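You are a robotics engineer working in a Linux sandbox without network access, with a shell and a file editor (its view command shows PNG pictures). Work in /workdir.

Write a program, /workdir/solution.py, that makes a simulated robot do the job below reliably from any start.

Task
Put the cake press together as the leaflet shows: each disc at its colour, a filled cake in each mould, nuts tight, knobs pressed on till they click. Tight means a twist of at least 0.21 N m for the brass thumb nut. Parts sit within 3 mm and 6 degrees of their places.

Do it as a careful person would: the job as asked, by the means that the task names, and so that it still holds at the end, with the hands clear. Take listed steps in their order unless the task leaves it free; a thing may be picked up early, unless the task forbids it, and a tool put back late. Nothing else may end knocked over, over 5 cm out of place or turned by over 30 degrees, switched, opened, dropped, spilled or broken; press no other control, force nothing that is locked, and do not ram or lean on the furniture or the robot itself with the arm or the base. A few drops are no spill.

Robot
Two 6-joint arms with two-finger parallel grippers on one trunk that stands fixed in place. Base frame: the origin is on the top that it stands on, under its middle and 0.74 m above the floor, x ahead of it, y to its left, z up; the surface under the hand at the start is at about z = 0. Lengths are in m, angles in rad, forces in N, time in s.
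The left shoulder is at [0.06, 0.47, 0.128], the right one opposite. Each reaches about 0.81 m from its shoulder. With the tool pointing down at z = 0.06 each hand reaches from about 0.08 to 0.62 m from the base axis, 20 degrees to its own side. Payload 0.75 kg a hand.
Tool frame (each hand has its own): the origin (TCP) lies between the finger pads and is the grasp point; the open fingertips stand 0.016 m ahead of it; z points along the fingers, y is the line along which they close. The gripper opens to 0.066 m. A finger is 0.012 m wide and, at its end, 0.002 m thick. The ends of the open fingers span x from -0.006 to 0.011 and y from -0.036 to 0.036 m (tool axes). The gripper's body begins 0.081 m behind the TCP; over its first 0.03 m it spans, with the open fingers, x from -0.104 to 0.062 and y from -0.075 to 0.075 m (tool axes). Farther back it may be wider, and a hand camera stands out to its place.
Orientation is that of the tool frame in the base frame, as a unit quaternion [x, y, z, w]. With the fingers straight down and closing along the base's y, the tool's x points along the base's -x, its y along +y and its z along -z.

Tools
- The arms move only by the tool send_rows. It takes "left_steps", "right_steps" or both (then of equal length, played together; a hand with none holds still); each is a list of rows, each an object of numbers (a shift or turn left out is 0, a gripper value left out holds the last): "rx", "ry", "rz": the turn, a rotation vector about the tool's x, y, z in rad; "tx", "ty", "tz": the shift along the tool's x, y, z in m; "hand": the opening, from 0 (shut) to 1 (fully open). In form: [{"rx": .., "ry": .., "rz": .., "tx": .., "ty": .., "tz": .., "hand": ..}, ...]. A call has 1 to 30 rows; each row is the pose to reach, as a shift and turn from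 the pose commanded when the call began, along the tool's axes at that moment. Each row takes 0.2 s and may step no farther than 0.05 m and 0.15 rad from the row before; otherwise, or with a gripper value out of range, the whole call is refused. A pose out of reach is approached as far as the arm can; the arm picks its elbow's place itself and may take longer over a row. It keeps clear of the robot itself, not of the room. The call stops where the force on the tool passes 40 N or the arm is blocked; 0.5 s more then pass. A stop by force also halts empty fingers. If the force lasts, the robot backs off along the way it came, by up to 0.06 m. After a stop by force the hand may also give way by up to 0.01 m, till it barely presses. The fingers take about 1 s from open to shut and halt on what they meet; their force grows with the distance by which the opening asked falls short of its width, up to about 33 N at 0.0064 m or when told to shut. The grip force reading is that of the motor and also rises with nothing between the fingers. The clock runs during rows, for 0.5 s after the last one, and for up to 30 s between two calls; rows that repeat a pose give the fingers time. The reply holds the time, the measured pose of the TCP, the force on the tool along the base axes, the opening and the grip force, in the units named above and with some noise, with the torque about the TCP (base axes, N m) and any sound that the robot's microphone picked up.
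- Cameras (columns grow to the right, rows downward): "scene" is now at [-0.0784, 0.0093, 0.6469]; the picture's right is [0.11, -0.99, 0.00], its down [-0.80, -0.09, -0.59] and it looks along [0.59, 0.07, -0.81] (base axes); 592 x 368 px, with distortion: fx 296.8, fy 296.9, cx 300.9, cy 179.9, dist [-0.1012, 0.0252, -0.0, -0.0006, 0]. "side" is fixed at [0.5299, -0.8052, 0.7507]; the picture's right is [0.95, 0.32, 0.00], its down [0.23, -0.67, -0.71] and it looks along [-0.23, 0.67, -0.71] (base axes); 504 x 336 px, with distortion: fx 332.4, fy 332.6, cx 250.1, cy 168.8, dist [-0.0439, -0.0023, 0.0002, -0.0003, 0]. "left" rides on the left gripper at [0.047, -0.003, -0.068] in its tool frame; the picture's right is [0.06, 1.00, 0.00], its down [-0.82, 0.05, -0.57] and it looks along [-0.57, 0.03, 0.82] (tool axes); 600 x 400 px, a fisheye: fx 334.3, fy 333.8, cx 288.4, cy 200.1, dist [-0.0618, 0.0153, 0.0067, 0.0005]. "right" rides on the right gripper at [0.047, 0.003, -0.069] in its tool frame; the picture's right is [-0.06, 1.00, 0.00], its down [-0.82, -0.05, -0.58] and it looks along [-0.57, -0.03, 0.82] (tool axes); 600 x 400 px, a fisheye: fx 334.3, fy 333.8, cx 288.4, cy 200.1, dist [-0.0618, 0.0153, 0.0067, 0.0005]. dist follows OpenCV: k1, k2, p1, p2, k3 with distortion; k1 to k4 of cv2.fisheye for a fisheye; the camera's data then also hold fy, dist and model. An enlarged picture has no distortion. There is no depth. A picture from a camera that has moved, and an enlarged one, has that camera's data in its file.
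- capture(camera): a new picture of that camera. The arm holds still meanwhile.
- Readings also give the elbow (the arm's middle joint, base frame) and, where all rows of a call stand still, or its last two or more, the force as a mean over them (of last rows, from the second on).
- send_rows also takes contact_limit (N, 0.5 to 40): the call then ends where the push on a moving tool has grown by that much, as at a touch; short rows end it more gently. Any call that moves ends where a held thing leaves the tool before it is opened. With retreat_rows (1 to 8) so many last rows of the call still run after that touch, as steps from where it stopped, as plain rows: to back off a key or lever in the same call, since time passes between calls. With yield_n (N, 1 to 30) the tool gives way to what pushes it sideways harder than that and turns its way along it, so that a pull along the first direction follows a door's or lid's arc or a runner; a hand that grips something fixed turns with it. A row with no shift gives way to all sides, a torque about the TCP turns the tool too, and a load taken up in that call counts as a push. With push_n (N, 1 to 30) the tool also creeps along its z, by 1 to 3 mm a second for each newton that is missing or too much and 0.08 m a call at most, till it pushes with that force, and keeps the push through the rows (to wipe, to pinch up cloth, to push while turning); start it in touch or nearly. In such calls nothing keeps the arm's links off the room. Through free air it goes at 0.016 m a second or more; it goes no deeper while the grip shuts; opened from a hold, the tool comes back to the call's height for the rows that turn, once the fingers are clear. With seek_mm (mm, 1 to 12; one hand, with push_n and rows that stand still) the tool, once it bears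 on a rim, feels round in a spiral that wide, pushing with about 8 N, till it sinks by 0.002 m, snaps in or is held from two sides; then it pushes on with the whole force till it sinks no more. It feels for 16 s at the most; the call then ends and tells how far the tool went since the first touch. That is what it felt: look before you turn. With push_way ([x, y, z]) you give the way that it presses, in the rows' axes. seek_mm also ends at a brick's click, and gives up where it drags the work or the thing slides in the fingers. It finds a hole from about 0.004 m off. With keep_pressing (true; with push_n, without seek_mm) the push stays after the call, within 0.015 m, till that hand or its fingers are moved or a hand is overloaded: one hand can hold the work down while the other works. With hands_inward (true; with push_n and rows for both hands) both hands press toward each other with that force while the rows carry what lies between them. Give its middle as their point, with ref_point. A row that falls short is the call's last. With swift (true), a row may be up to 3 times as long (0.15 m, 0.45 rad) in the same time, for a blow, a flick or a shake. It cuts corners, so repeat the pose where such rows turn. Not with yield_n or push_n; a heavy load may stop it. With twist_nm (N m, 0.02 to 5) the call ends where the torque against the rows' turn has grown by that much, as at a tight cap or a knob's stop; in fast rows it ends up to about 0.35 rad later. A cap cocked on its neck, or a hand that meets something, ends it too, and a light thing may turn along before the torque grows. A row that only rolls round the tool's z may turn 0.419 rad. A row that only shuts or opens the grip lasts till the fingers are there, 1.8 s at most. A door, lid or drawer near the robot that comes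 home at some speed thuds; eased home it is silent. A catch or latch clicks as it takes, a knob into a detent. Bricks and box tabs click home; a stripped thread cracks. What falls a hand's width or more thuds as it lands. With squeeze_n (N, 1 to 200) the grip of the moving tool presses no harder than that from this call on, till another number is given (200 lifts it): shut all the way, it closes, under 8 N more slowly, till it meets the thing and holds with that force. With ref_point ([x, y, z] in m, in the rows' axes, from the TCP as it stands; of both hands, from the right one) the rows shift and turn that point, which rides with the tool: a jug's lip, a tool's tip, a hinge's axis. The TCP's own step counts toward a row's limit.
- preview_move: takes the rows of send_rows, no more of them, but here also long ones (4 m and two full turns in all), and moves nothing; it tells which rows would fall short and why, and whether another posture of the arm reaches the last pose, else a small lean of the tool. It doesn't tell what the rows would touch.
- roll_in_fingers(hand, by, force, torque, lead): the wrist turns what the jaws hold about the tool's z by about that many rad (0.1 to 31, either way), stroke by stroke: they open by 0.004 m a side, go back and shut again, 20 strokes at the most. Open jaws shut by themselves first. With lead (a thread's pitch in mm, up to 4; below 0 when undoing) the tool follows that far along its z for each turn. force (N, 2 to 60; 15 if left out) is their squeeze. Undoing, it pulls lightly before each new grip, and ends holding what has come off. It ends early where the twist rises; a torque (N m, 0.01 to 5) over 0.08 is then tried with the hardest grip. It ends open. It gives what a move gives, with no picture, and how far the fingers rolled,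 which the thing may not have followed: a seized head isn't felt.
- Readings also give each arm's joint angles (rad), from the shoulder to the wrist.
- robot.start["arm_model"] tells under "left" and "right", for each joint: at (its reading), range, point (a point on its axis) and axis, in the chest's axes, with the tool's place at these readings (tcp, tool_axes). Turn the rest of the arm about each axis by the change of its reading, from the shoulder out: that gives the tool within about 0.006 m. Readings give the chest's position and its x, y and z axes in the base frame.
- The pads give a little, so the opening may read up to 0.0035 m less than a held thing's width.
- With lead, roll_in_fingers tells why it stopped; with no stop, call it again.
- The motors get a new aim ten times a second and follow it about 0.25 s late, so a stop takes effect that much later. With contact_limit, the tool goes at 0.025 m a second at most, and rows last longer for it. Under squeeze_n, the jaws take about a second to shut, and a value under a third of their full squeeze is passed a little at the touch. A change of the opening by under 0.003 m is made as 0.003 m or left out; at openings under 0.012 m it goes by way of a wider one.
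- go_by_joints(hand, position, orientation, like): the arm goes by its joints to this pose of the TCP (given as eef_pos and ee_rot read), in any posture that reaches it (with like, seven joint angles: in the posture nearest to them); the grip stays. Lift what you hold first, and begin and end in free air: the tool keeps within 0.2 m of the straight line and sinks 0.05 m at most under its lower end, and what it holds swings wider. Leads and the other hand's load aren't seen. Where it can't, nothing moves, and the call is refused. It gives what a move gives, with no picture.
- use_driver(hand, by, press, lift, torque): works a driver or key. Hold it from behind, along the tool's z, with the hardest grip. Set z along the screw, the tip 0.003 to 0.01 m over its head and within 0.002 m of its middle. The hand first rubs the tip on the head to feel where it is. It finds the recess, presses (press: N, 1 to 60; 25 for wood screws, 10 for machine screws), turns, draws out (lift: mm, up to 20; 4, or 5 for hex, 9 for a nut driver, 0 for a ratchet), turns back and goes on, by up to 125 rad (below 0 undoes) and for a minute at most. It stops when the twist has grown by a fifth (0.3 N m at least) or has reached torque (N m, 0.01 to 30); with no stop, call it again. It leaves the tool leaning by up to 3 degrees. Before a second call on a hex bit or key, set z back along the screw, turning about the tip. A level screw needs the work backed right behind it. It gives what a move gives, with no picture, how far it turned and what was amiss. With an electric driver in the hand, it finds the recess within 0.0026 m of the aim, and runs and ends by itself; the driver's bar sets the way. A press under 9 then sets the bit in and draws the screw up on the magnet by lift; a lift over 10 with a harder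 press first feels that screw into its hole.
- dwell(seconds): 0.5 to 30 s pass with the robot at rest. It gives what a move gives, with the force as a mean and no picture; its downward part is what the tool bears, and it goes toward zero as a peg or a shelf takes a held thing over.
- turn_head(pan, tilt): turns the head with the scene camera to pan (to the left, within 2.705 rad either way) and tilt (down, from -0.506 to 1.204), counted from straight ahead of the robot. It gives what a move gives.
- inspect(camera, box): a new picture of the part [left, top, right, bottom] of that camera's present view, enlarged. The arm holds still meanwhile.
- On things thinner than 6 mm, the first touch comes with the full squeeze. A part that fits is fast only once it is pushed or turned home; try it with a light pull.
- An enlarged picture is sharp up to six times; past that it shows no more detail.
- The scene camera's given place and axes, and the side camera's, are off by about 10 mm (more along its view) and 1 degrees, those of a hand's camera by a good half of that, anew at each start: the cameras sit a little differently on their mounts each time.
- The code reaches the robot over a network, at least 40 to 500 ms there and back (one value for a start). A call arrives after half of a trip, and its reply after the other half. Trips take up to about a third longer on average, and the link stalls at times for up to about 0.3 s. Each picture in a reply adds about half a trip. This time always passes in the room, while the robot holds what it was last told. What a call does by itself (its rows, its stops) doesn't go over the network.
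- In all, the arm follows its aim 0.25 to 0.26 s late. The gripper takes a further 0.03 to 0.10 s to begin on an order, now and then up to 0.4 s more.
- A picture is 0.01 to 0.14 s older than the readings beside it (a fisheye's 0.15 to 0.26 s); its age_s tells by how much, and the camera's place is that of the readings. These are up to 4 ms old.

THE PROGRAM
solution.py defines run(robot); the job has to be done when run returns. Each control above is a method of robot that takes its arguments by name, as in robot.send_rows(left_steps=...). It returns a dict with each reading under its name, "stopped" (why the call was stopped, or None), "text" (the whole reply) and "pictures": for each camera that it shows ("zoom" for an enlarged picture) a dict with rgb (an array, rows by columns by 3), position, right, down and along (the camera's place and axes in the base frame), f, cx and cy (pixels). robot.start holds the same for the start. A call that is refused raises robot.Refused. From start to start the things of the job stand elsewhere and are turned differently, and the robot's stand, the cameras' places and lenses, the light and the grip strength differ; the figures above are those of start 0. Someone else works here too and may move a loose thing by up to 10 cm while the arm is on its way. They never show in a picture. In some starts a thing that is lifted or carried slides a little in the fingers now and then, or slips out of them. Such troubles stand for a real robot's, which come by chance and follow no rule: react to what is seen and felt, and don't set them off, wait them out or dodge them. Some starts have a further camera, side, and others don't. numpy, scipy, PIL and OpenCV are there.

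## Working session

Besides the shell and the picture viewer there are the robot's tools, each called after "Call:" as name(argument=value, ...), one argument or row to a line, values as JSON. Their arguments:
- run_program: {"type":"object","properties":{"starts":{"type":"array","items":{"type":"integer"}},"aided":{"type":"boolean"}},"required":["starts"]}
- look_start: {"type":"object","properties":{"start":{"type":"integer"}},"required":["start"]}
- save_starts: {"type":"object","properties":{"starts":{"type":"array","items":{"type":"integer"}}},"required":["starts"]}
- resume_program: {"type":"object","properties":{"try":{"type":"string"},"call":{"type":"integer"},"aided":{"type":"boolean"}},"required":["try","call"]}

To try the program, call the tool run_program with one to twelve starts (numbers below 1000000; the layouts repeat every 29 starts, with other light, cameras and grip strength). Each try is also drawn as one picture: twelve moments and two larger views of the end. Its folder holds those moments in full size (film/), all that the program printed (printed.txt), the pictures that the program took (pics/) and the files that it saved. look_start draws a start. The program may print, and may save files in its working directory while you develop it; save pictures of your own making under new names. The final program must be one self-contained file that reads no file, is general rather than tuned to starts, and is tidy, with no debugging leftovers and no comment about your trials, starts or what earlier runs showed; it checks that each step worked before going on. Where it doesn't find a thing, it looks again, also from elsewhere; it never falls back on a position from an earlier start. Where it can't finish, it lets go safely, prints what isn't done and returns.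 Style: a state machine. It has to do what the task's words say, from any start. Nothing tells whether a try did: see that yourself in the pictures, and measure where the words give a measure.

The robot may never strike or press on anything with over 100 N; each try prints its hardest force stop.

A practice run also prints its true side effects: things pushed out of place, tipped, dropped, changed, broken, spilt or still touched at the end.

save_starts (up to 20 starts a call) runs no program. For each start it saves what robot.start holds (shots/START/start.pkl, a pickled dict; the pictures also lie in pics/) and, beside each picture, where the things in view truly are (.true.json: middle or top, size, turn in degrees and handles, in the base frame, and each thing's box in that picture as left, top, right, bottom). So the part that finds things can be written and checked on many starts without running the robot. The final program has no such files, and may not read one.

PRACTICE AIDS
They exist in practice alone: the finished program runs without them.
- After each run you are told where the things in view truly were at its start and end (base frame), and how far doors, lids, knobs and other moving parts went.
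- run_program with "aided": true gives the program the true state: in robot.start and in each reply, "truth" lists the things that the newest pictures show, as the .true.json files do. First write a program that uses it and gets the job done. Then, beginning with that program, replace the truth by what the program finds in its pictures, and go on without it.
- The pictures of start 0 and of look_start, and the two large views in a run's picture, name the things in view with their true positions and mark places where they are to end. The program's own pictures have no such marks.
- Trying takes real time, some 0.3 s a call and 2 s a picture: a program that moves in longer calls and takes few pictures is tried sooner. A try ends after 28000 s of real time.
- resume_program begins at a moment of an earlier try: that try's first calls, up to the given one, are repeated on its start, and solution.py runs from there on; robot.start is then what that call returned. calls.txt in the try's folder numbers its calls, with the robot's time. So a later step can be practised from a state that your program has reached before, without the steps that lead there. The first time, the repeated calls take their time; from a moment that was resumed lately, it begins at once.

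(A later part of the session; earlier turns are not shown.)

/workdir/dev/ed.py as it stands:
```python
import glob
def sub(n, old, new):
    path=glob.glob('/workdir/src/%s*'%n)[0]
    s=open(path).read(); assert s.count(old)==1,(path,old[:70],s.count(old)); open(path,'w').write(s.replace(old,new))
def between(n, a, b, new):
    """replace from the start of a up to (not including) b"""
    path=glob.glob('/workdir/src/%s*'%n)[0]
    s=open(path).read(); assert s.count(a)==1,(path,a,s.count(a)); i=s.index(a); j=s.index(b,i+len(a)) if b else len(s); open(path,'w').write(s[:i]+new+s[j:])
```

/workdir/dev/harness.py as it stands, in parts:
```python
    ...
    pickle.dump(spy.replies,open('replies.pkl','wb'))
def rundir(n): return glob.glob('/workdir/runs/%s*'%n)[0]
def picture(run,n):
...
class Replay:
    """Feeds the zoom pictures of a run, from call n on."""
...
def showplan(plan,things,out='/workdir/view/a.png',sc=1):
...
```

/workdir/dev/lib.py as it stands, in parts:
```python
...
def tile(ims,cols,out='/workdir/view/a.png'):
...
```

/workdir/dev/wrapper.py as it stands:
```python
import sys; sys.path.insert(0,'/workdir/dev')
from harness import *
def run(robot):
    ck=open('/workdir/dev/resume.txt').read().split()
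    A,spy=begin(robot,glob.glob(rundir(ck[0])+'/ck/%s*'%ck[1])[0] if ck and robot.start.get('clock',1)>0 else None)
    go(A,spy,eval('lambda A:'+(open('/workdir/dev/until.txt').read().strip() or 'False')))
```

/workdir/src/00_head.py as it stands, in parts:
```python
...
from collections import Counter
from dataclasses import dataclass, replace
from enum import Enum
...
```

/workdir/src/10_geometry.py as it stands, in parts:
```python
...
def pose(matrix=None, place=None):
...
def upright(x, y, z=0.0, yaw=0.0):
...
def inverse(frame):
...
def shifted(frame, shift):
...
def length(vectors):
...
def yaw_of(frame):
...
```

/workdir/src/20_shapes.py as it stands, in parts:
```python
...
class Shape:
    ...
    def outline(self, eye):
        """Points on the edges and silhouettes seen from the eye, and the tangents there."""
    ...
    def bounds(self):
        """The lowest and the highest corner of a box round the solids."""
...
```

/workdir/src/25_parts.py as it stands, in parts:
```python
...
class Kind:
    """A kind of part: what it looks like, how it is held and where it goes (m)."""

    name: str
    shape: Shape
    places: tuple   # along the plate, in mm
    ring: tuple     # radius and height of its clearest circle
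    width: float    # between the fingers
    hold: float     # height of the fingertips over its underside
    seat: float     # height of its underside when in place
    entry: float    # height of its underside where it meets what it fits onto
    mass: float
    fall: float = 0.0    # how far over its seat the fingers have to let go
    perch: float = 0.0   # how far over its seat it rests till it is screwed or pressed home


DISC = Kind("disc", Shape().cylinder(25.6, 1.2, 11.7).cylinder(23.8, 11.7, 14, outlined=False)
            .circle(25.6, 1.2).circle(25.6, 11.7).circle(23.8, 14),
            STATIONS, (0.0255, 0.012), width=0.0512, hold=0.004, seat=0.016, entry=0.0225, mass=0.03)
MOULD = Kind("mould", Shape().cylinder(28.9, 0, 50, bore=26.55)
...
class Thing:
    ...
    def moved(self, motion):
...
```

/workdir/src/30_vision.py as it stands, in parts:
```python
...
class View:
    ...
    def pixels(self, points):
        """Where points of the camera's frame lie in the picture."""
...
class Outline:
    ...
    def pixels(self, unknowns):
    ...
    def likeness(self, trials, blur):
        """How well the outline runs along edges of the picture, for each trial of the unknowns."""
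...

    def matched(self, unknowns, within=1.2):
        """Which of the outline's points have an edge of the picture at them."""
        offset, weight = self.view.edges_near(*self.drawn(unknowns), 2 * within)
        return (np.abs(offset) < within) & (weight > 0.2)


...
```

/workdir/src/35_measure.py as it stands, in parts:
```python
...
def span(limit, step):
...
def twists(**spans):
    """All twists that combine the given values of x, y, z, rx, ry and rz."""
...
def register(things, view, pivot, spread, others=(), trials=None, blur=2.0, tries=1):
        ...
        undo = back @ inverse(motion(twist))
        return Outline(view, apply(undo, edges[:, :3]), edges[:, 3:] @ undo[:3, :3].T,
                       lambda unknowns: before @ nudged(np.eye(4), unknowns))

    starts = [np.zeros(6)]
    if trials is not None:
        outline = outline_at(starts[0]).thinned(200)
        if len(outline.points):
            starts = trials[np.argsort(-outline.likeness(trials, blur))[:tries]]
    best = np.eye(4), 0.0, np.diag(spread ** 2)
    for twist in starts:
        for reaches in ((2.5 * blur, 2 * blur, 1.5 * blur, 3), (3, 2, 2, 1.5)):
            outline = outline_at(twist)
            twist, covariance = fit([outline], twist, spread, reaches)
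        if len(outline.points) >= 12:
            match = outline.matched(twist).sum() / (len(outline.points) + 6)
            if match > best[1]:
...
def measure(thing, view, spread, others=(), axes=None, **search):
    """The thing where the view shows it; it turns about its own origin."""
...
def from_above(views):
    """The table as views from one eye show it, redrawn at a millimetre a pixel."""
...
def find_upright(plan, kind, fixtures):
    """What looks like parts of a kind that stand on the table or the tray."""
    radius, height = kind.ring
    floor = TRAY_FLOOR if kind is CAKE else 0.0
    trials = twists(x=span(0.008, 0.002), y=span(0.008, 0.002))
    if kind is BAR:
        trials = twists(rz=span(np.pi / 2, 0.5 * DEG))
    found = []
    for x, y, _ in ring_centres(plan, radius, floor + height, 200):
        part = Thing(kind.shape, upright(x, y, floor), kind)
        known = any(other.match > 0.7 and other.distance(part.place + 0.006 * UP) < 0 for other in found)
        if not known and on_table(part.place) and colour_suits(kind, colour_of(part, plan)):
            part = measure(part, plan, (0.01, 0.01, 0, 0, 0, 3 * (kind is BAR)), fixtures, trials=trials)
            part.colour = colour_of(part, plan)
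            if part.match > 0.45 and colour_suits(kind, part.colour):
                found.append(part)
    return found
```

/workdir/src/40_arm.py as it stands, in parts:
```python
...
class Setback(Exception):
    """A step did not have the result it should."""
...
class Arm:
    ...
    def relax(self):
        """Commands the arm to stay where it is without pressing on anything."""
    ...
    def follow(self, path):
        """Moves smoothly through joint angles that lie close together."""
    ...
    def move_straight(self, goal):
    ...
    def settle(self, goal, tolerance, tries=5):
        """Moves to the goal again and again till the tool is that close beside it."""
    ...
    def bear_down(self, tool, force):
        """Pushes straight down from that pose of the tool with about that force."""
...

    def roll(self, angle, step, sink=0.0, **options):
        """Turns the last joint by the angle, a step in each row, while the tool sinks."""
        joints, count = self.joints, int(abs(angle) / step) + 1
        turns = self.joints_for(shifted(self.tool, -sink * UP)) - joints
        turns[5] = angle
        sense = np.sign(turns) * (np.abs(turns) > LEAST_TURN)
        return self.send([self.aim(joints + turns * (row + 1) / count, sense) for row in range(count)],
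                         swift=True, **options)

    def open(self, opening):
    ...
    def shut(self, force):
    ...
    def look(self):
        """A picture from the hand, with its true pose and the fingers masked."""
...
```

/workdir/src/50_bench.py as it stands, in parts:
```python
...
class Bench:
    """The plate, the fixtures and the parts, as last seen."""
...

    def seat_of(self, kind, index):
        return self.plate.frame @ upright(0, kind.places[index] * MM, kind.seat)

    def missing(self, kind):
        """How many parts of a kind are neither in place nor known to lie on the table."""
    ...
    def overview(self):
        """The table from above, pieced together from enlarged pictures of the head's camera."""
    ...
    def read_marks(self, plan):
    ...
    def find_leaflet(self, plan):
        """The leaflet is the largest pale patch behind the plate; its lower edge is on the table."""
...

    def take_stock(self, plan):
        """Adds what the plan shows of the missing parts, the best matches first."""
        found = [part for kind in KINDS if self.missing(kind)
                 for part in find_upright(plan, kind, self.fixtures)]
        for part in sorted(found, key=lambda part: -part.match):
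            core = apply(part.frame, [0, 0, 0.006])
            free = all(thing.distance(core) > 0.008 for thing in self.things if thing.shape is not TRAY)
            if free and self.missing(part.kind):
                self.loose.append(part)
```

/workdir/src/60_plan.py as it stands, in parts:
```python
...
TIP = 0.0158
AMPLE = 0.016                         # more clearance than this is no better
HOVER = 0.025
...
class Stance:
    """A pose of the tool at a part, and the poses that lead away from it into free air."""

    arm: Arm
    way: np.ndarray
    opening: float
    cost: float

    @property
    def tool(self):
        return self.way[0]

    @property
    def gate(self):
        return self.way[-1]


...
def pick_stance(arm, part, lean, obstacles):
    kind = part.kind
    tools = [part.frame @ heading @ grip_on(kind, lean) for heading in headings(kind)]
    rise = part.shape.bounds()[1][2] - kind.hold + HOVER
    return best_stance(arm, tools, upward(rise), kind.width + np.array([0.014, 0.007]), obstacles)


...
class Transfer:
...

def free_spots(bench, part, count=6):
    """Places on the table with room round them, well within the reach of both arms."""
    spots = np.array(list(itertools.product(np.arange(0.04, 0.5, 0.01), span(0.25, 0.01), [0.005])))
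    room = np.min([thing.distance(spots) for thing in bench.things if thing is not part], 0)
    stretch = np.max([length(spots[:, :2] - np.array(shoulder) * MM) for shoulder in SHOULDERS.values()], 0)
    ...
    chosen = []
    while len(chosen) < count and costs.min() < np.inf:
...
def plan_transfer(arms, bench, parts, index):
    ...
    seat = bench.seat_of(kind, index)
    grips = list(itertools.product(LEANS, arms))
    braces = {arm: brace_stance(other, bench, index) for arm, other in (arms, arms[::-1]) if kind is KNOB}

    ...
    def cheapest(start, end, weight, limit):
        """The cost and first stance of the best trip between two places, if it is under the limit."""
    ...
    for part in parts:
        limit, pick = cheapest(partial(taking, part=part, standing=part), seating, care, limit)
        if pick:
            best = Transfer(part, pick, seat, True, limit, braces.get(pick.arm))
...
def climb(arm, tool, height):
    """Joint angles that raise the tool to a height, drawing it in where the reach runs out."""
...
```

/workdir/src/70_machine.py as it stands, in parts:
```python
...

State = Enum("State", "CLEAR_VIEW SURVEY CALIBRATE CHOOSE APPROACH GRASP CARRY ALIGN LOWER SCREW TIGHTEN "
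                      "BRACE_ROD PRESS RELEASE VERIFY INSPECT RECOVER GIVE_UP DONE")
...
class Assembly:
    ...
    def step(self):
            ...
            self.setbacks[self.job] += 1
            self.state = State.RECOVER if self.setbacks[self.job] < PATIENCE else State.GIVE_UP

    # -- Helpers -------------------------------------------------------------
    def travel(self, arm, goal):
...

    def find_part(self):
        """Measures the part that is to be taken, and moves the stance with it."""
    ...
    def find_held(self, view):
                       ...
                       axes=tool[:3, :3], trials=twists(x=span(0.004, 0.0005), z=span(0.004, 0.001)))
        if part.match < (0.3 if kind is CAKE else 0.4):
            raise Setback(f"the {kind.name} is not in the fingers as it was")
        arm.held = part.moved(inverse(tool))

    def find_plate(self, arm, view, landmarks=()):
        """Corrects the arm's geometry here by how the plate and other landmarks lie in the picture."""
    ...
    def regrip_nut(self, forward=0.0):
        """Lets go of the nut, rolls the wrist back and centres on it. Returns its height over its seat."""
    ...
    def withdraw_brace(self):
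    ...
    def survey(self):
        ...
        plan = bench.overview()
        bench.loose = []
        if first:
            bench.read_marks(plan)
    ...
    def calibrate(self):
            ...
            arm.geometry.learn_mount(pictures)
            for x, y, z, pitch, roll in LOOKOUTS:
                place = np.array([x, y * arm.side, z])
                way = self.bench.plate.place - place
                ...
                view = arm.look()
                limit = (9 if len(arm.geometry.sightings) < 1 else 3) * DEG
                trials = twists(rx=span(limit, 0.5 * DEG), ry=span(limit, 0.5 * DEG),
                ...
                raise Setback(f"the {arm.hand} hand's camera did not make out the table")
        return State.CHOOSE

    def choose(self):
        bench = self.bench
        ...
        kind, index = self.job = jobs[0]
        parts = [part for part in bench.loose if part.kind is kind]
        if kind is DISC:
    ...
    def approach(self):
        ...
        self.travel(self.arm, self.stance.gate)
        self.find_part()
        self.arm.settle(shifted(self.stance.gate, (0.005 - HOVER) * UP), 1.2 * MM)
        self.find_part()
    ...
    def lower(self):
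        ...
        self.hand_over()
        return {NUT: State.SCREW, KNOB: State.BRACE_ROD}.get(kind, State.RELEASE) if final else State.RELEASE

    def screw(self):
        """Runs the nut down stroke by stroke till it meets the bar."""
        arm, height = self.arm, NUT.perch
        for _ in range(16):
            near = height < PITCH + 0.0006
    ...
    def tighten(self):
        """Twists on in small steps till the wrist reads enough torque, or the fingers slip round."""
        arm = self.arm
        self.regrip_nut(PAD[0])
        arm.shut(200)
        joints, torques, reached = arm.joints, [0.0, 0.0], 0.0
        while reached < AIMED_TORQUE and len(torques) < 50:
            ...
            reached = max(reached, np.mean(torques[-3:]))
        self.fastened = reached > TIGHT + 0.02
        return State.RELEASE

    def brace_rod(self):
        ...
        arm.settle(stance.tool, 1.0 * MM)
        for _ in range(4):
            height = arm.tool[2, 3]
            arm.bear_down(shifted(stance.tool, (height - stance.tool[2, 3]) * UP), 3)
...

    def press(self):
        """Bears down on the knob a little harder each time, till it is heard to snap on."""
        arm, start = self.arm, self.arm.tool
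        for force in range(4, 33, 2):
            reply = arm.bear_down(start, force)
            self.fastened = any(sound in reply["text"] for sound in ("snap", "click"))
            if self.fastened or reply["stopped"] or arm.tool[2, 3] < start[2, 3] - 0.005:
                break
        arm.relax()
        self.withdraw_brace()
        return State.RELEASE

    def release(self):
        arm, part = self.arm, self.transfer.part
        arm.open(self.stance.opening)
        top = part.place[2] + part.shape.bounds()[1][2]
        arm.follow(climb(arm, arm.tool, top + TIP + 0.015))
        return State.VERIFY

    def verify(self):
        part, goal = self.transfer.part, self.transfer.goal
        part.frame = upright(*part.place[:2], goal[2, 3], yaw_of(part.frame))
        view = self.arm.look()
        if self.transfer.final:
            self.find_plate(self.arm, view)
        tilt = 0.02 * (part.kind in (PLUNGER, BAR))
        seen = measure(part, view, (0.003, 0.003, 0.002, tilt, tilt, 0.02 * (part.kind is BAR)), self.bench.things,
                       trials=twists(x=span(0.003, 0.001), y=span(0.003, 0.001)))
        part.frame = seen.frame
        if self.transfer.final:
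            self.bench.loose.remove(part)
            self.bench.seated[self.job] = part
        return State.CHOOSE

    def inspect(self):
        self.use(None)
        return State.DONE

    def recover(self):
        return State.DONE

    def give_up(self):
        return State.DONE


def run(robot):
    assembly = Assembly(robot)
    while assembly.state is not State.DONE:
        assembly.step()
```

```bash
cd /workdir/dev; python3 - <<'EOF'
from ed import *
sub('30','''    def matched(self, unknowns''','''    def promising(self, trials, blur, count):
        """The trials that look most like the picture, each well apart from the better ones."""
        chosen = []
        for trial in trials[np.argsort(-self.likeness(trials, blur))[:40 * count]]:
            if len(chosen) < count and all(length(self.pixels(trial) - self.pixels(other)).mean() > 2 * blur
                                           for other in chosen):
                chosen.append(trial)
        return chosen

    def matched(self, unknowns''')
sub('35','starts = trials[np.argsort(-outline.likeness(trials, blur))[:tries]]','starts = outline.promising(trials, blur, tries)')
sub('35','fixtures, trials=trials)','fixtures, trials=trials, tries=3)')
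sub('50','''    def take_stock(self, plan):''','''    def confirms(self, plan, part):
        """Whether the plan shows the part where it is thought to be."""
        seen = measure(part, plan, (0.002, 0.002, 0, 0, 0, 0), self.things)
        return seen.match > 0.5 and length(seen.place - part.place) < 0.003

    def take_stock(self, plan):''')
sub('60','''def free_spots(''','''def perched(part, seat):
    """Whether a nut or a knob rests on its stud or rod already."""
    return part.kind.perch > 0 and length(part.place - seat[:3, 3]) < part.kind.perch + 0.005


def free_spots(''')
sub('60','''        limit, pick = cheapest(partial(taking, part=part, standing=part), seating, care, limit)
''','''        start = seating if perched(part, seat) else partial(taking, part=part, standing=part)
        limit, pick = cheapest(start, seating, care, limit)
''')
sub('60','''    grips = list(itertools.product(LEANS, arms))
''','''    parts = [part for part in parts if perched(part, seat)] or parts
    grips = list(itertools.product(LEANS, arms))
''')
sub('70','CALIBRATE CHOOSE','CALIBRATE SEARCH CHOOSE')
sub('70','''            self.state = State.RECOVER if self.setbacks[self.job] < PATIENCE else State.GIVE_UP
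''','''            self.state = State.RECOVER if self.setbacks[self.job] < PATIENCE + 3 else State.GIVE_UP
''')
sub('70','''        if part.match < (0.3 if kind is CAKE else 0.4):
            raise Setback(f"the {kind.name} is not in the fingers as it was")
        arm.held = part.moved(inverse(tool))
''','''        if part.match > (0.3 if kind is CAKE else 0.4):
            arm.held = part.moved(inverse(tool))
        elif self.transfer.final:
            raise Setback(f"the {kind.name} is not in the fingers as it was")
''')
sub('70','''    def find_part(self):''','''    def lookouts(self):
        """Takes the arm at work round the plate, and yields a picture from each side."""
        arm = self.arm
        for x, y, z, pitch, roll in LOOKOUTS:
            place = np.array([x, y * arm.side, z])
            way = self.bench.plate.place - place
            turn = Rotation.from_euler("ZYX", (np.arctan2(way[1], way[0]), pitch, roll * arm.side))
            self.travel(arm, pose(turn.as_matrix() @ DOWNWARD, place))
            yield arm.look()

    def find_part(self):''')
between('70','''            for x, y, z, pitch, roll in LOOKOUTS:
                place''','''                limit = (9''','''            for view in self.lookouts():
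''')
sub('70','''        bench.loose = []
''','''        bench.loose = [part for part in bench.loose if bench.confirms(plan, part)]
''')
between('70','''        return State.CHOOSE

    def choose''','''        parts = [part for part in bench.loose if part.kind is kind]''','''        return State.SEARCH

    def search(self):
        """Looks with the hands for whatever the head has not found."""
        for arm in self.arms:
            if not self.bench.complete:
                self.use(arm)
                for view in itertools.chain([arm.look()], self.lookouts()):
                    self.bench.take_stock(from_above([view]))
                    if self.bench.complete:
                        break
        return State.CHOOSE

    def choose(self):
        bench = self.bench
        jobs = [job for job in JOBS if job not in bench.seated]
        if not jobs:
            return State.INSPECT
        kind, index = self.job = jobs[0]
        if self.setbacks[self.job] >= PATIENCE:
            return State.GIVE_UP
''')
sub('50','''    def seat_of(self''','''    @property
    def complete(self):
        return not any(self.missing(kind) for kind in KINDS)

    def seat_of(self''')
sub('70','''        self.find_part()
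        self.arm.settle(''','''        if perched(self.transfer.part, self.transfer.goal):
            return State.VERIFY
        self.find_part()
        self.arm.settle(''')
sub('70','''        return {NUT: State.SCREW, KNOB: State.BRACE_ROD}.get(kind, State.RELEASE) if final else State.RELEASE
''','''        return State.SCREW if kind is NUT and final else State.RELEASE
''')
sub('70','''        arm, height = self.arm, NUT.perch
''','''        arm = self.arm
        height = NUT.perch if arm.grips(NUT.width) else self.regrip_nut()
''')
sub('70','''        self.fastened = reached > TIGHT + 0.02
''','''        if reached < TIGHT + 0.02:
            raise Setback("the nut is not tight yet")
        self.fastened = True
''')
between('70','    def press(self):','    def release(self)','''    def press(self):
        """Bears down on the knob with the fingertips, harder and harder, till it is heard to snap on."""
        arm, knob = self.arm, self.transfer.part
        top = pose(self.stance.tool[:3, :3], knob.place + KNOB.height * UP) @ pose(place=-TIP_MIDDLE)
        arm.open(0.013)
        arm.settle(shifted(top, 0.005 * UP), 0.6 * MM)
        arm.move_straight(top)
        start = arm.tool
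        for force in range(5, 34, 2):
            reply = arm.bear_down(start, force)
            self.fastened = any(sound in reply["text"] for sound in ("snap", "click"))
            if self.fastened or arm.tool[2, 3] < start[2, 3] - 0.0055:
                break
        arm.move_straight(shifted(top, 0.015 * UP))
        self.withdraw_brace()
        if not self.fastened:
            raise Setback("the knob did not click")
        return State.RELEASE

''')
sub('60','AMPLE = 0.016 ','TIP_MIDDLE = np.array([0.0033, 0.0, TIP])\nAMPLE = 0.016 ')
sub('60','part.shape.bounds()[1][2] - kind.hold','kind.height - kind.hold')
sub('25','''screwed or pressed home
''','''screwed or pressed home

    @property
    def height(self):
        return self.shape.bounds()[1][2]
''')
between('70','    def release(self):','def run(robot)','''    def release(self):
        arm, part = self.arm, self.transfer.part
        arm.open(self.stance.opening)
        arm.follow(climb(arm, arm.tool, part.place[2] + part.kind.height + TIP + 0.015))
        return State.VERIFY

    def verify(self):
        part, goal, final = self.transfer.part, self.transfer.goal, self.transfer.final
        kind, view = part.kind, self.arm.look()
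        perch = kind.perch * (final and not self.fastened)
        if final:
            self.find_plate(self.arm, view)
        part.frame = upright(*part.place[:2], goal[2, 3] + perch / 2, yaw_of(part.frame))
        tilt = 0.02 * (kind in (PLUNGER, BAR))
        seen = measure(part, view, (0.003, 0.003, 0.002 * final, tilt, tilt, 0.02 * (kind is BAR)), self.bench.things,
                       trials=twists(x=span(0.004, 0.001), y=span(0.004, 0.001), z=span(perch / 2, 0.001)), tries=2)
        if seen.match < 0.35:
            self.bench.loose.remove(part)
            raise Setback(f"the {kind.name} is not where it was put")
        part.frame = seen.frame
        if not final:
            return State.CHOOSE
        error = part.place - goal[:3, 3]
        if length(error[:2]) > 0.004 or error[2] > perch + 0.003:
            raise Setback(f"the {kind.name} does not sit in its place")
        if perch:
            return State.SCREW if kind is NUT else State.BRACE_ROD
        self.bench.loose.remove(part)
        self.bench.seated[self.job] = part
        return State.CHOOSE

    def inspect(self):
        """A last look at the whole press, with the hands clear."""
        self.use(None)
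        plan = self.bench.overview()
        for (kind, index), part in self.bench.seated.items():
            if kind not in (DISC, CAKE) and not self.bench.confirms(plan, part):
                print(f"Not confirmed by the last look: {kind.name} {index + 1}")
        return State.DONE

    def recover(self):
        """Tries again with a part that is still held, puts it back, or clears the hands for a new look."""
        arm = self.arm
        self.withdraw_brace()
        if arm is None:
            return State.SURVEY
        arm.relax()
        if arm.held and arm.grips(arm.held.kind.width):
            if self.setbacks[self.job] % 2 == 0 or self.setbacks[self.job] >= PATIENCE:
                self.transfer = replace(self.transfer, goal=self.transfer.part.frame, final=False, brace=None)
            return State.CARRY
        arm.held = None
        if self.stance:
            arm.open(self.stance.opening)
        return State.SURVEY

    def give_up(self):
        """Sets down what is held, clears the hands and tells what is not done."""
        for arm in self.arms:
            with suppress(Setback, self.robot.Refused):
                if arm.held:
                    arm.sink_till_touch()
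                    arm.open(self.stance.opening)
                    arm.held = None
        for clear in (self.withdraw_brace, partial(self.use, None)):
            with suppress(Setback, self.robot.Refused):
                clear()
        print("Not done:", ", ".join(f"{kind.name} {index + 1}" for kind, index in JOBS
                                     if (kind, index) not in self.bench.seated))
        return State.DONE


''')
sub('00','from dataclasses','from contextlib import suppress\nfrom dataclasses')
sub('40','''    def roll(self, angle''','''    def sink_till_touch(self, depth=0.3):
        """Lets the tool sink under a light push till it rests on something, or by the depth."""
        start, sunk = self.tool, 0.0
        while sunk < depth:
            self.bear_down(shifted(start, -sunk * UP), 3)
            before, sunk = sunk, start[2, 3] - self.tool[2, 3]
            if sunk < before + MM:
                return

    def roll(self, angle''')
between('70','''        for _ in range(4):
            height = arm.tool''','''        arm.shut(200)
        if not arm.grips(PLUNGER''','''        arm.sink_till_touch(0.008)
''')
EOF
python3 - <<'EOF'
from harness import *
b=Bench(Replay('010')); plan=b.overview(); b.read_marks(plan); b.find_leaflet(plan); t=time.time(); b.take_stock(plan); print(time.time()-t,b.complete,[(p.kind.name,round(float(p.match),2)) for p in b.loose])
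EOF
cd ..; cp dev/wrapper.py solution.py; echo > dev/resume.txt
```

```text
8.930091381072998 True [('bar', 0.99), ('nut', 0.94), ('nut', 0.89), ('mould', 0.86), ('plunger', 0.86), ('mould', 0.86), ('plunger', 0.82), ('disc', 0.81), ('disc', 0.81), ('mould', 0.79), ('knob', 0.79), ('plunger', 0.78), ('knob', 0.77), ('knob', 0.77), ('disc', 0.76), ('cake', 0.76), ('cake', 0.73), ('cake', 0.72)]
```

Call:
run_program(
  starts=[0,1,3,4],
)

```text
start 0: the program ran to its end; ended at 556 s after 309 calls; force stops 0; side effects: none; picture: runs/022_start0/film.png
truly, at the start (base frame, m): red pattern disc middle [0.432, 0.083, 0.007], turned -97.0 degrees; tall ring mould middle [0.248, 0.365, 0.025], turned -105.0 degrees; filled cake middle [0.334, -0.429, 0.017], turned -94.0 degrees; plunger middle [0.3, -0.319, 0.057], turned 101.0 degrees; yellow pattern disc middle [0.472, 0.236, 0.007], turned 8.0 degrees; tall ring mould middle [0.451, 0.395, 0.025], turned 86.0 degrees; filled cake middle [0.409, -0.434, 0.017], turned -24.0 degrees; plunger middle [0.435, -0.232, 0.057], turned 94.0 degrees; green pattern disc middle [0.28, 0.243, 0.007], turned -75.0 degrees; tall ring mould middle [0.483, 0.315, 0.025], turned -84.0 degrees; filled cake middle [0.484, -0.439, 0.017], turned 46.0 degrees; plunger middle [0.429, -0.101, 0.057], turned -151.0 degrees; guide bar middle [0.208, -0.035, 0.006], turned -90.0 degrees; black knob middle [0.194, 0.19, 0.014], turned -74.0 degrees; black knob middle [0.121, 0.198, 0.014], turned 167.0 degrees; black knob middle [0.171, 0.265, 0.014], turned -103.0 degrees
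truly, at the end (base frame, m): red pattern disc middle [0.3, 0.048, 0.023], turned -99.0 degrees; tall ring mould middle [0.3, -0.116, 0.041], turned 165.0 degrees; filled cake middle [0.334, -0.43, 0.017], turned -94.0 degrees; plunger middle [0.3, -0.319, 0.057], turned 101.0 degrees; yellow pattern disc middle [0.3, -0.035, 0.023], turned 8.0 degrees; tall ring mould middle [0.299, 0.048, 0.041], turned 35.0 degrees; filled cake middle [0.409, -0.434, 0.017], turned -24.0 degrees; plunger middle [0.435, -0.232, 0.057], turned 94.0 degrees; green pattern disc middle [0.3, -0.117, 0.023], turned -104.0 degrees; tall ring mould middle [0.3, -0.035, 0.041], turned -125.0 degrees; filled cake middle [0.484, -0.44, 0.017], turned 46.0 degrees; plunger middle [0.429, -0.101, 0.057], turned -151.0 degrees; guide bar middle [0.208, -0.035, 0.006], turned -90.0 degrees; black knob middle [0.194, 0.19, 0.014], turned -74.0 degrees; black knob middle [0.121, 0.198, 0.014], turned 167.0 degrees; black knob middle [0.171, 0.265, 0.014], turned -103.0 degrees
Setback in APPROACH: the mould is not where it was
Setback in CARRY: the cake is not in the fingers as it was
Setback in CARRY: the cake is not in the fingers as it was
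Setback in CARRY: the cake is not in the fingers as it was
Setback in CARRY: the cake is not in the fingers as it was
Setback in ALIGN: the cake is not in the fingers as it was
Setback in CARRY: the cake is not in the fingers as it was
Not done: cake 1, cake 2, cake 3, plunger 1, plunger 2, plunger 3, bar 1, nut 1, nut 2, knob 1, knob 2, knob 3

start 1: the program ran to its end; ended at 1364 s after 580 calls; force stops 0; side effects: none; picture: runs/022_start1/film.png
truly, at the start (base frame, m): red pattern disc middle [0.44, 0.087, 0.007], turned -108.0 degrees; tall ring mould middle [0.314, 0.372, 0.025], turned -97.0 degrees; filled cake middle [0.279, -0.364, 0.017], turned -85.0 degrees; plunger middle [0.428, -0.189, 0.057], turned 39.0 degrees; yellow pattern disc middle [0.459, 0.282, 0.007], turned -58.0 degrees; tall ring mould middle [0.399, 0.373, 0.025], turned 87.0 degrees; filled cake middle [0.353, -0.358, 0.017], turned -15.0 degrees; plunger middle [0.137, -0.091, 0.057], turned -99.0 degrees; green pattern disc middle [0.372, 0.281, 0.007], turned -112.0 degrees; tall ring mould middle [0.59, 0.286, 0.025], turned -105.0 degrees; filled cake middle [0.428, -0.351, 0.017], turned 55.0 degrees; plunger middle [0.539, -0.326, 0.057], turned -134.0 degrees; guide bar middle [0.208, 0.03, 0.006], turned -90.0 degrees; black knob middle [0.112, 0.168, 0.014], turned -59.0 degrees; black knob middle [0.214, 0.274, 0.014], turned -115.0 degrees; black knob middle [0.098, 0.343, 0.014], turned 29.0 degrees
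truly, at the end (base frame, m): red pattern disc middle [0.3, 0.098, 0.023], turned -107.0 degrees; tall ring mould middle [0.3, 0.098, 0.041], turned -137.0 degrees; filled cake middle [0.302, -0.069, 0.052], turned -53.0 degrees; plunger middle [0.428, -0.189, 0.057], turned 39.0 degrees; yellow pattern disc middle [0.3, 0.014, 0.023], turned -100.0 degrees; tall ring mould middle [0.3, 0.014, 0.041], turned 47.0 degrees; filled cake middle [0.298, 0.012, 0.043], turned 28.0 degrees; plunger middle [0.137, -0.091, 0.057], turned -99.0 degrees; green pattern disc middle [0.301, -0.067, 0.023], turned -163.0 degrees; tall ring mould middle [0.301, -0.068, 0.041], turned -75.0 degrees; filled cake middle [0.301, 0.099, 0.043], turned 88.0 degrees; plunger middle [0.539, -0.326, 0.057], turned -134.0 degrees; guide bar middle [0.208, 0.03, 0.006], turned -90.0 degrees; black knob middle [0.112, 0.168, 0.014], turned -59.0 degrees; black knob middle [0.214, 0.274, 0.014], turned -115.0 degrees; black knob middle [0.098, 0.343, 0.014], turned 29.0 degrees
Setback in ALIGN: the cake is not in the fingers as it was
Setback in CARRY: the cake is not in the fingers as it was
Setback in ALIGN: the cake is not in the fingers as it was
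Setback in VERIFY: the cake does not sit in its place
Setback in APPROACH: the cake is not where it was
Setback in APPROACH: the cake is not where it was
Setback in CHOOSE: no cake can be taken
Setback in CHOOSE: no cake can be taken
Not done: cake 3, plunger 1, plunger 2, plunger 3, bar 1, nut 1, nut 2, knob 1, knob 2, knob 3

start 3: the program ran to its end; ended at 957 s after 463 calls; force stops 0; side effects: none; picture: runs/022_start3/film.png
truly, at the start (base frame, m): red pattern disc middle [0.367, 0.238, 0.007], turned -98.0 degrees; tall ring mould middle [0.27, 0.36, 0.025], turned 88.0 degrees; filled cake middle [0.329, -0.391, 0.017], turned -100.0 degrees; plunger middle [0.12, 0.042, 0.057], turned 84.0 degrees; yellow pattern disc middle [0.398, 0.12, 0.007], turned 101.0 degrees; tall ring mould middle [0.386, 0.349, 0.025], turned -37.0 degrees; filled cake middle [0.403, -0.403, 0.017], turned -30.0 degrees; plunger middle [0.131, -0.143, 0.057], turned 51.0 degrees; green pattern disc middle [0.231, 0.243, 0.007], turned -79.0 degrees; tall ring mould middle [0.456, 0.259, 0.025], turned 93.0 degrees; filled cake middle [0.477, -0.416, 0.017], turned 40.0 degrees; plunger middle [0.445, -0.08, 0.057], turned 21.0 degrees; guide bar middle [0.208, 0.027, 0.006], turned -90.0 degrees; black knob middle [0.116, 0.135, 0.014], turned -9.0 degrees; black knob middle [0.087, 0.239, 0.014], turned 152.0 degrees; black knob middle [0.174, 0.345, 0.014], turned 65.0 degrees
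truly, at the end (base frame, m): red pattern disc middle [0.3, 0.048, 0.023], turned 23.0 degrees; tall ring mould middle [0.3, -0.036, 0.041], turned 58.0 degrees; filled cake middle [0.302, -0.036, 0.069], turned -57.0 degrees; plunger middle [0.12, 0.042, 0.057], turned 84.0 degrees; yellow pattern disc middle [0.3, -0.036, 0.023], turned 82.0 degrees; tall ring mould middle [0.299, 0.048, 0.041], turned -77.0 degrees; filled cake middle [0.299, 0.049, 0.043], turned -106.0 degrees; plunger middle [0.131, -0.143, 0.057], turned 51.0 degrees; green pattern disc middle [0.3, -0.116, 0.023], turned -99.0 degrees; tall ring mould middle [0.3, -0.116, 0.041], turned 102.0 degrees; filled cake middle [0.301, -0.038, 0.043], turned 93.0 degrees; plunger middle [0.445, -0.08, 0.057], turned 21.0 degrees; guide bar middle [0.208, 0.027, 0.006], turned -90.0 degrees; black knob middle [0.116, 0.135, 0.014], turned -9.0 degrees; black knob middle [0.087, 0.239, 0.014], turned 152.0 degrees; black knob middle [0.174, 0.345, 0.014], turned 65.0 degrees
Setback in APPROACH: the mould is not where it was
Setback in ALIGN: the cake is not in the fingers as it was
Setback in CARRY: the cake is not in the fingers as it was
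Setback in VERIFY: the cake does not sit in its place
Setback in ALIGN: the cake is not in the fingers as it was
Setback in ALIGN: the cake is not in the fingers as it was
Setback in VERIFY: the cake is not where it was put
Not done: cake 2, cake 3, plunger 1, plunger 2, plunger 3, bar 1, nut 1, nut 2, knob 1, knob 2, knob 3

start 4: the program ran to its end; ended at 785 s after 449 calls; force stops 0; side effects: none; picture: runs/022_start4/film.png
truly, at the start (base frame, m): red pattern disc middle [0.406, 0.193, 0.007], turned -88.0 degrees; tall ring mould middle [0.26, 0.318, 0.025], turned 111.0 degrees; filled cake middle [0.328, -0.425, 0.017], turned -97.0 degrees; plunger middle [0.347, -0.314, 0.057], turned -105.0 degrees; yellow pattern disc middle [0.493, 0.271, 0.007], turned -44.0 degrees; tall ring mould middle [0.373, 0.302, 0.025], turned -90.0 degrees; filled cake middle [0.402, -0.434, 0.017], turned -27.0 degrees; plunger middle [0.098, -0.295, 0.057], turned -3.0 degrees; green pattern disc middle [0.295, 0.173, 0.007], turned -105.0 degrees; tall ring mould middle [0.374, 0.424, 0.025], turned 74.0 degrees; filled cake middle [0.477, -0.442, 0.017], turned 43.0 degrees; plunger middle [0.395, -0.177, 0.057], turned -150.0 degrees; guide bar middle [0.188, -0.047, 0.006], turned 86.0 degrees; black knob middle [0.225, 0.225, 0.014], turned -110.0 degrees; black knob middle [0.123, 0.179, 0.014], turned 96.0 degrees; black knob middle [0.038, 0.295, 0.014], turned -23.0 degrees
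truly, at the end (base frame, m): tall ring mould middle [0.301, -0.117, 0.041], turned 31.0 degrees; filled cake middle [0.303, 0.046, 0.043], turned -51.0 degrees; plunger middle [0.347, -0.314, 0.057], turned -105.0 degrees; yellow pattern disc middle [0.301, -0.035, 0.023], turned -83.0 degrees; tall ring mould middle [0.302, 0.047, 0.041], turned -119.0 degrees; filled cake middle [0.304, 0.052, 0.095], turned 36.0 degrees; plunger middle [0.098, -0.295, 0.057], turned -3.0 degrees; green pattern disc middle [0.301, -0.118, 0.023], turned -125.0 degrees; tall ring mould middle [0.301, -0.035, 0.041], turned 25.0 degrees; filled cake middle [0.304, 0.047, 0.069], turned 106.0 degrees; plunger middle [0.395, -0.177, 0.057], turned -150.0 degrees; guide bar middle [0.188, -0.047, 0.006], turned 86.0 degrees; black knob middle [0.225, 0.225, 0.014], turned -110.0 degrees; black knob middle [0.123, 0.179, 0.014], turned 96.0 degrees; black knob middle [0.038, 0.295, 0.014], turned -23.0 degrees; brass thumb nut middle [0.087, -0.092, 0.009], turned -42.0 degrees
Setback in CARRY: the cake is not in the fingers as it was
Setback in CARRY: the cake is not in the fingers as it was
Setback in VERIFY: the cake does not sit in its place
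Setback in VERIFY: the cake is not where it was put
Setback in VERIFY: the cake is not where it was put
Setback in APPROACH: the cake is not where it was
Not done: cake 1, cake 2, cake 3, plunger 1, plunger 2, plunger 3, bar 1, nut 1, nut 2, knob 1, knob 2, knob 3
```

```bash
cd /workdir; python3 dev/sum.py 022 0 150
```

```text
022_start0 CLEAR_VIEW#0 SURVEY#3 CALIBRATE#12 SEARCH#67
#67 disc 0 l l10 c2.9: w=50.0 t=176 [-0.4 0.4 -0.2] tilt 0.0
#89 disc 1 l l0 c0.2: w=50.0 t=207 [-0.2 0.4 -0.1] tilt 0.0
#109 disc 2 l l20 c7.4: ov33:part0.50 w=50.2 t=251 [-0.4 0.1 -0.3] tilt 0.0
#131 mould 0 l l0 c0.0: ov42:part0.06
      !! Setback in APPROACH: the mould is not where it was RECOVER#135 SURVEY#137 CALIBRATE#148 SEARCH#148
#148 mould 0 l l0 c0.0: w=56.7 t=309 [-0.8 1.4 -0.6] tilt 0.0
#168 mould 1 l l0 c0.0: w=56.7 t=345 [-0.3 0.1 -0.1] tilt 0.0
#189 mould 2 l RELAY l0 c4.2: w=57.0 t=384 [0.6 0.7 0.0] tilt 0.0
#208 mould 2 r l0 c0.1: w=57.0 ov68:held0.64 t=437 [0.1 0.8 -0.7] tilt 0.0
#235 cake 0 r l0 c0.5: ov75:part0.51 ov76:part0.51 w=41.8 ov77:held0.27
      !! Setback in CARRY: the cake is not in the fingers as it was RECOVER#245 ov78:held0.27
      !! Setback in CARRY: the cake is not in the fingers as it was RECOVER#247 ov79:held0.22 ov80:held0.27 ov81:veri0.55 t=469 [0.2 -0.3 0.0] tilt 0.0
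#257 cake 0 r l0 c0.5: ov82:part0.61 ov83:part0.48 w=40.2 ov84:held0.26
      !! Setback in CARRY: the cake is not in the fingers as it was RECOVER#268 ov85:held0.21
      !! Setback in CARRY: the cake is not in the fingers as it was RECOVER#270 ov86:held0.24 ov87:held0.34 ov88:veri0.55 t=500 [-0.3 -0.9 0.0] tilt 0.0
#280 cake 0 r l0 c0.5: ov89:part0.55 ov90:part0.55 w=42.1 ov91:held0.43 ov93:held0.30
      !! Setback in ALIGN: the cake is not in the fingers as it was RECOVER#294 ov94:held0.30
      !! Setback in CARRY: the cake is not in the fingers as it was RECOVER#296 ov95:held0.33 ov96:held0.29 ov97:veri0.51 t=549 [-0.5 0.5 -0.0] tilt 0.0
#307 CHOOSE
      !! Not done: cake 1, cake 2, cake 3, plunger 1, plunger 2, plunger 3, bar 1, nut 1, nut 2, knob 1, knob 2, knob 3 GIVE_UP#307
022_start1 CLEAR_VIEW#0 SURVEY#3 CALIBRATE#12 SEARCH#67
#67 disc 0 l l10 c2.9: w=50.3 t=202 [0.0 0.0 -0.1] tilt 0.0
#88 disc 1 l l0 c0.0: w=50.0 t=248 [0.2 0.4 -0.0] tilt 0.0
#114 disc 2 l l10 c3.1: w=49.9 t=293 [-0.2 -0.5 -0.6] tilt 0.0
#138 mould 0 l l0 c0.0: w=56.9 t=336 [-0.6 0.7 -0.8] tilt 0.0
#160 mould 1 l l0 c0.0: w=56.9 t=386 [-0.7 0.0 -0.5] tilt 0.0
#186 mould 2 l l10 c3.3: w=56.8 t=439 [-0.0 -0.9 -0.8] tilt 0.0
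#212 cake 0 r l20 c3.1: ov69:part0.62 ov70:part0.62 w=41.0 ov71:held0.39 ov73:held0.29
      !! Setback in ALIGN: the cake is not in the fingers as it was RECOVER#231 ov74:held0.26
      !! Setback in CARRY: the cake is not in the fingers as it was RECOVER#233 ov75:held0.29 ov76:held0.31 t=514 [1.0 0.1 0.0] tilt 0.0
#244 cake 0 r l20 c3.1: ov78:part0.59 ov79:part0.50 w=41.4 ov80:held0.35 ov82:held0.44 ov84:held0.40 t=561 [2.0 0.8 0.9] tilt 0.0
#267 cake 1 r l0 c0.0: w=41.4 ov89:held0.40 ov91:held0.47 ov93:held0.40 t=612 [-2.3 -3.0 -0.2] tilt 0.0
#292 cake 2 r l0 c0.0: ov96:part0.54 ov97:part0.60 w=41.3 ov98:held0.37 ov100:held0.37 ov102:held0.30
      !! Setback in ALIGN: the cake is not in the fingers as it was RECOVER#307 ov103:held0.40 ov105:held0.35 ov107:held0.31 ov109:veri0.57
      !! Setback in VERIFY: the cake does not sit in its place t=668 [5.1 -1.9 -0.0] tilt 0.0 RECOVER#323 SURVEY#325 CALIBRATE#337 SEARCH#337
#369 cake 2 r l0 c0.2: ov110:part0.20
      !! Setback in APPROACH: the cake is not where it was RECOVER#373 SURVEY#375 CALIBRATE#387 SEARCH#387
#419 cake 2 r l0 c0.2: ov111:part0.16
      !! Setback in APPROACH: the cake is not where it was RECOVER#423 SURVEY#425 CALIBRATE#437 SEARCH#437
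      !! Setback in CHOOSE: no cake can be taken
#484 CHOOSE RECOVER#484 SURVEY#486 CALIBRATE#498 SEARCH#498
      !! Setback in CHOOSE: no cake can be taken
#545 CHOOSE RECOVER#545 SURVEY#547 CALIBRATE#559 SEARCH#559
#578 CHOOSE
      !! Not done: cake 3, plunger 1, plunger 2, plunger 3, bar 1, nut 1, nut 2, knob 1, knob 2, knob 3 GIVE_UP#578
022_start3 CLEAR_VIEW#0 SURVEY#3 CALIBRATE#12 SEARCH#67
#67 disc 0 l l0 c3.0: w=50.0 t=202 [-0.4 1.0 -1.1] tilt 0.0
#89 disc 1 l l0 c0.1: w=50.0 t=249 [0.2 -0.1 -0.1] tilt 0.0
#114 disc 2 l l20 c7.3: w=50.4 t=304 [-0.2 0.7 -1.0] tilt 0.0
#140 mould 0 l l0 c0.0: w=56.9 t=352 [-1.1 1.0 -1.0] tilt 0.0
#166 mould 1 l l0 c0.0: ov51:part0.06
      !! Setback in APPROACH: the mould is not where it was RECOVER#170 SURVEY#172 CALIBRATE#183 SEARCH#183
#183 mould 1 l l0 c0.0: w=56.9 t=420 [1.0 -0.2 -0.6] tilt 0.0
#204 mould 2 l RELAY l0 c4.4: w=56.9 t=459 [1.0 -0.9 -0.0] tilt 0.0
#223 mould 2 r l0 c0.2: w=56.9 ov68:held0.63 t=526 [0.1 1.0 -0.5] tilt 0.0
#255 cake 0 r l0 c0.6: ov76:part0.59 w=42.4 ov77:held0.44 ov79:held0.34 ov81:held0.37 ov83:veri0.64 t=585 [-1.8 1.9 -0.6] tilt 0.0
#284 cake 1 r l0 c0.0: ov84:part0.61 ov85:part0.60 w=40.9 ov86:held0.38 ov88:held0.36 ov90:held0.27
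      !! Setback in ALIGN: the cake is not in the fingers as it was RECOVER#302 ov91:held0.27
      !! Setback in CARRY: the cake is not in the fingers as it was RECOVER#304 ov92:held0.27 ov93:held0.40 ov94:veri0.61 t=644 [-0.5 -0.4 0.0] tilt 0.0
#314 cake 1 r l0 c0.0: ov95:part0.61 ov96:part0.63 w=40.7 ov97:held0.36 ov99:held0.41 ov101:held0.37 ov103:veri0.58
      !! Setback in VERIFY: the cake does not sit in its place t=679 [0.1 -4.1 -1.2] tilt 0.0 RECOVER#334 SURVEY#336 CALIBRATE#348 SEARCH#348
#348 cake 1 r l0 c0.0: ov104:part0.57 ov105:part0.56 w=41.8 ov106:held0.40 ov108:held0.46 ov110:held0.30
      !! Setback in ALIGN: the cake is not in the fingers as it was RECOVER#365 ov111:held0.39 ov112:held0.45 t=750 [0.0 -0.2 -0.0] tilt 0.0
#375 cake 1 r l0 c0.0: ov114:part0.61 ov115:part0.63 w=41.2 ov116:held0.45 ov118:held0.37 ov120:held0.27
      !! Setback in ALIGN: the cake is not in the fingers as it was RECOVER#394 ov121:held0.42 ov123:held0.33 ov125:held0.42 ov127:veri0.00
      !! Setback in VERIFY: the cake is not where it was put t=801 [0.9 -0.7 0.0] tilt 0.0 RECOVER#406 SURVEY#408 CALIBRATE#420 SEARCH#420
#461 CHOOSE
      !! Not done: cake 2, cake 3, plunger 1, plunger 2, plunger 3, bar 1, nut 1, nut 2, knob 1, knob 2, knob 3 GIVE_UP#461
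022_start4 CLEAR_VIEW#0 SURVEY#3 CALIBRATE#12 SEARCH#67
#67 disc 0 l l0 c3.0: w=50.0 t=173 [0.6 -0.5 -0.4] tilt 0.0
#91 disc 1 l l0 c0.0: w=49.6 t=215 [0.4 -0.4 -0.2] tilt 0.0
#116 disc 2 l l20 c7.3: w=50.0 t=268 [0.8 -0.1 -1.2] tilt 0.0
#147 mould 0 l l0 c0.0: w=56.8 t=302 [0.1 -0.5 -0.3] tilt 0.0
#169 mould 1 l l0 c0.0: w=56.8 t=342 [1.0 -0.1 0.0] tilt 0.0
#193 mould 2 l RELAY l0 c4.1: w=56.8 t=372 [0.3 -0.3 0.0] tilt 0.0
#211 mould 2 r l0 c0.0: w=56.8 t=424 [0.9 -0.1 -0.5] tilt 0.0
#239 cake 0 r l0 c0.0: ov74:part0.57 ov75:part0.59 w=40.8 ov76:held0.24
      !! Setback in CARRY: the cake is not in the fingers as it was RECOVER#249 ov77:held0.28
      !! Setback in CARRY: the cake is not in the fingers as it was RECOVER#251 ov78:held0.28 ov79:held0.38 ov80:veri0.51 t=454 [1.5 0.0 0.0] tilt 0.0
#261 cake 0 r l0 c0.0: ov81:part0.60 ov82:part0.50 w=44.0 ov83:held0.35 ov85:held0.39 ov87:held0.48 ov89:veri0.56
      !! Setback in VERIFY: the cake does not sit in its place t=492 [3.4 -3.0 -0.8] tilt 0.0 RECOVER#285 SURVEY#287 CALIBRATE#299 SEARCH#299
#299 cake 0 r l0 c0.0: ov90:part0.57 ov91:part0.62 w=40.8 ov92:held0.39 ov94:held0.52 ov96:held0.50 ov98:veri0.00
      !! Setback in VERIFY: the cake is not where it was put t=548 [0.2 -0.7 0.0] tilt 0.0 RECOVER#324 SURVEY#326 CALIBRATE#338 SEARCH#338
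#360 cake 0 r l0 c0.0: w=41.2 ov101:held0.37 ov103:held0.35 ov105:held0.38 ov107:veri0.16
      !! Setback in VERIFY: the cake is not where it was put t=684 [1.3 -0.5 0.0] tilt 0.0 RECOVER#395 SURVEY#397 CALIBRATE#409 SEARCH#409
#419 cake 0 l l0 c0.0: ov108:part0.09
      !! Setback in APPROACH: the cake is not where it was RECOVER#423 SURVEY#425 CALIBRATE#436 SEARCH#436
#446 CHOOSE
      !! Not done: cake 1, cake 2, cake 3, plunger 1, plunger 2, plunger 3, bar 1, nut 1, nut 2, knob 1, knob 2, knob 3 GIVE_UP#446
```

```bash
cd /workdir
cat > dev/ov.py <<'EOF'
import sys,glob; sys.path.insert(0,'/workdir/dev')
from lib import *
ims=[]
for n in sys.argv[2:]:
    s,_,k=n.rpartition(':'); d=glob.glob('/workdir/runs/%s'%sys.argv[1]+('_start'+s if s else '*'))[0]
    im=cv2.imread(glob.glob(f'{d}/pics/{int(k[1:]):03d}_*.png')[0] if k[0]=='p' else f'{d}/ov/{k}.jpg'); cv2.putText(im,n,(5,20),0,.7,(0,255,255),2); ims.append(im)
tile(ims,min(len(ims),3 if len(ims)!=4 else 2))
EOF
python3 dev/ov.py 022 0:76 0:77 0:93 1:107 1:109 3:103
```

```text
(no output)
```

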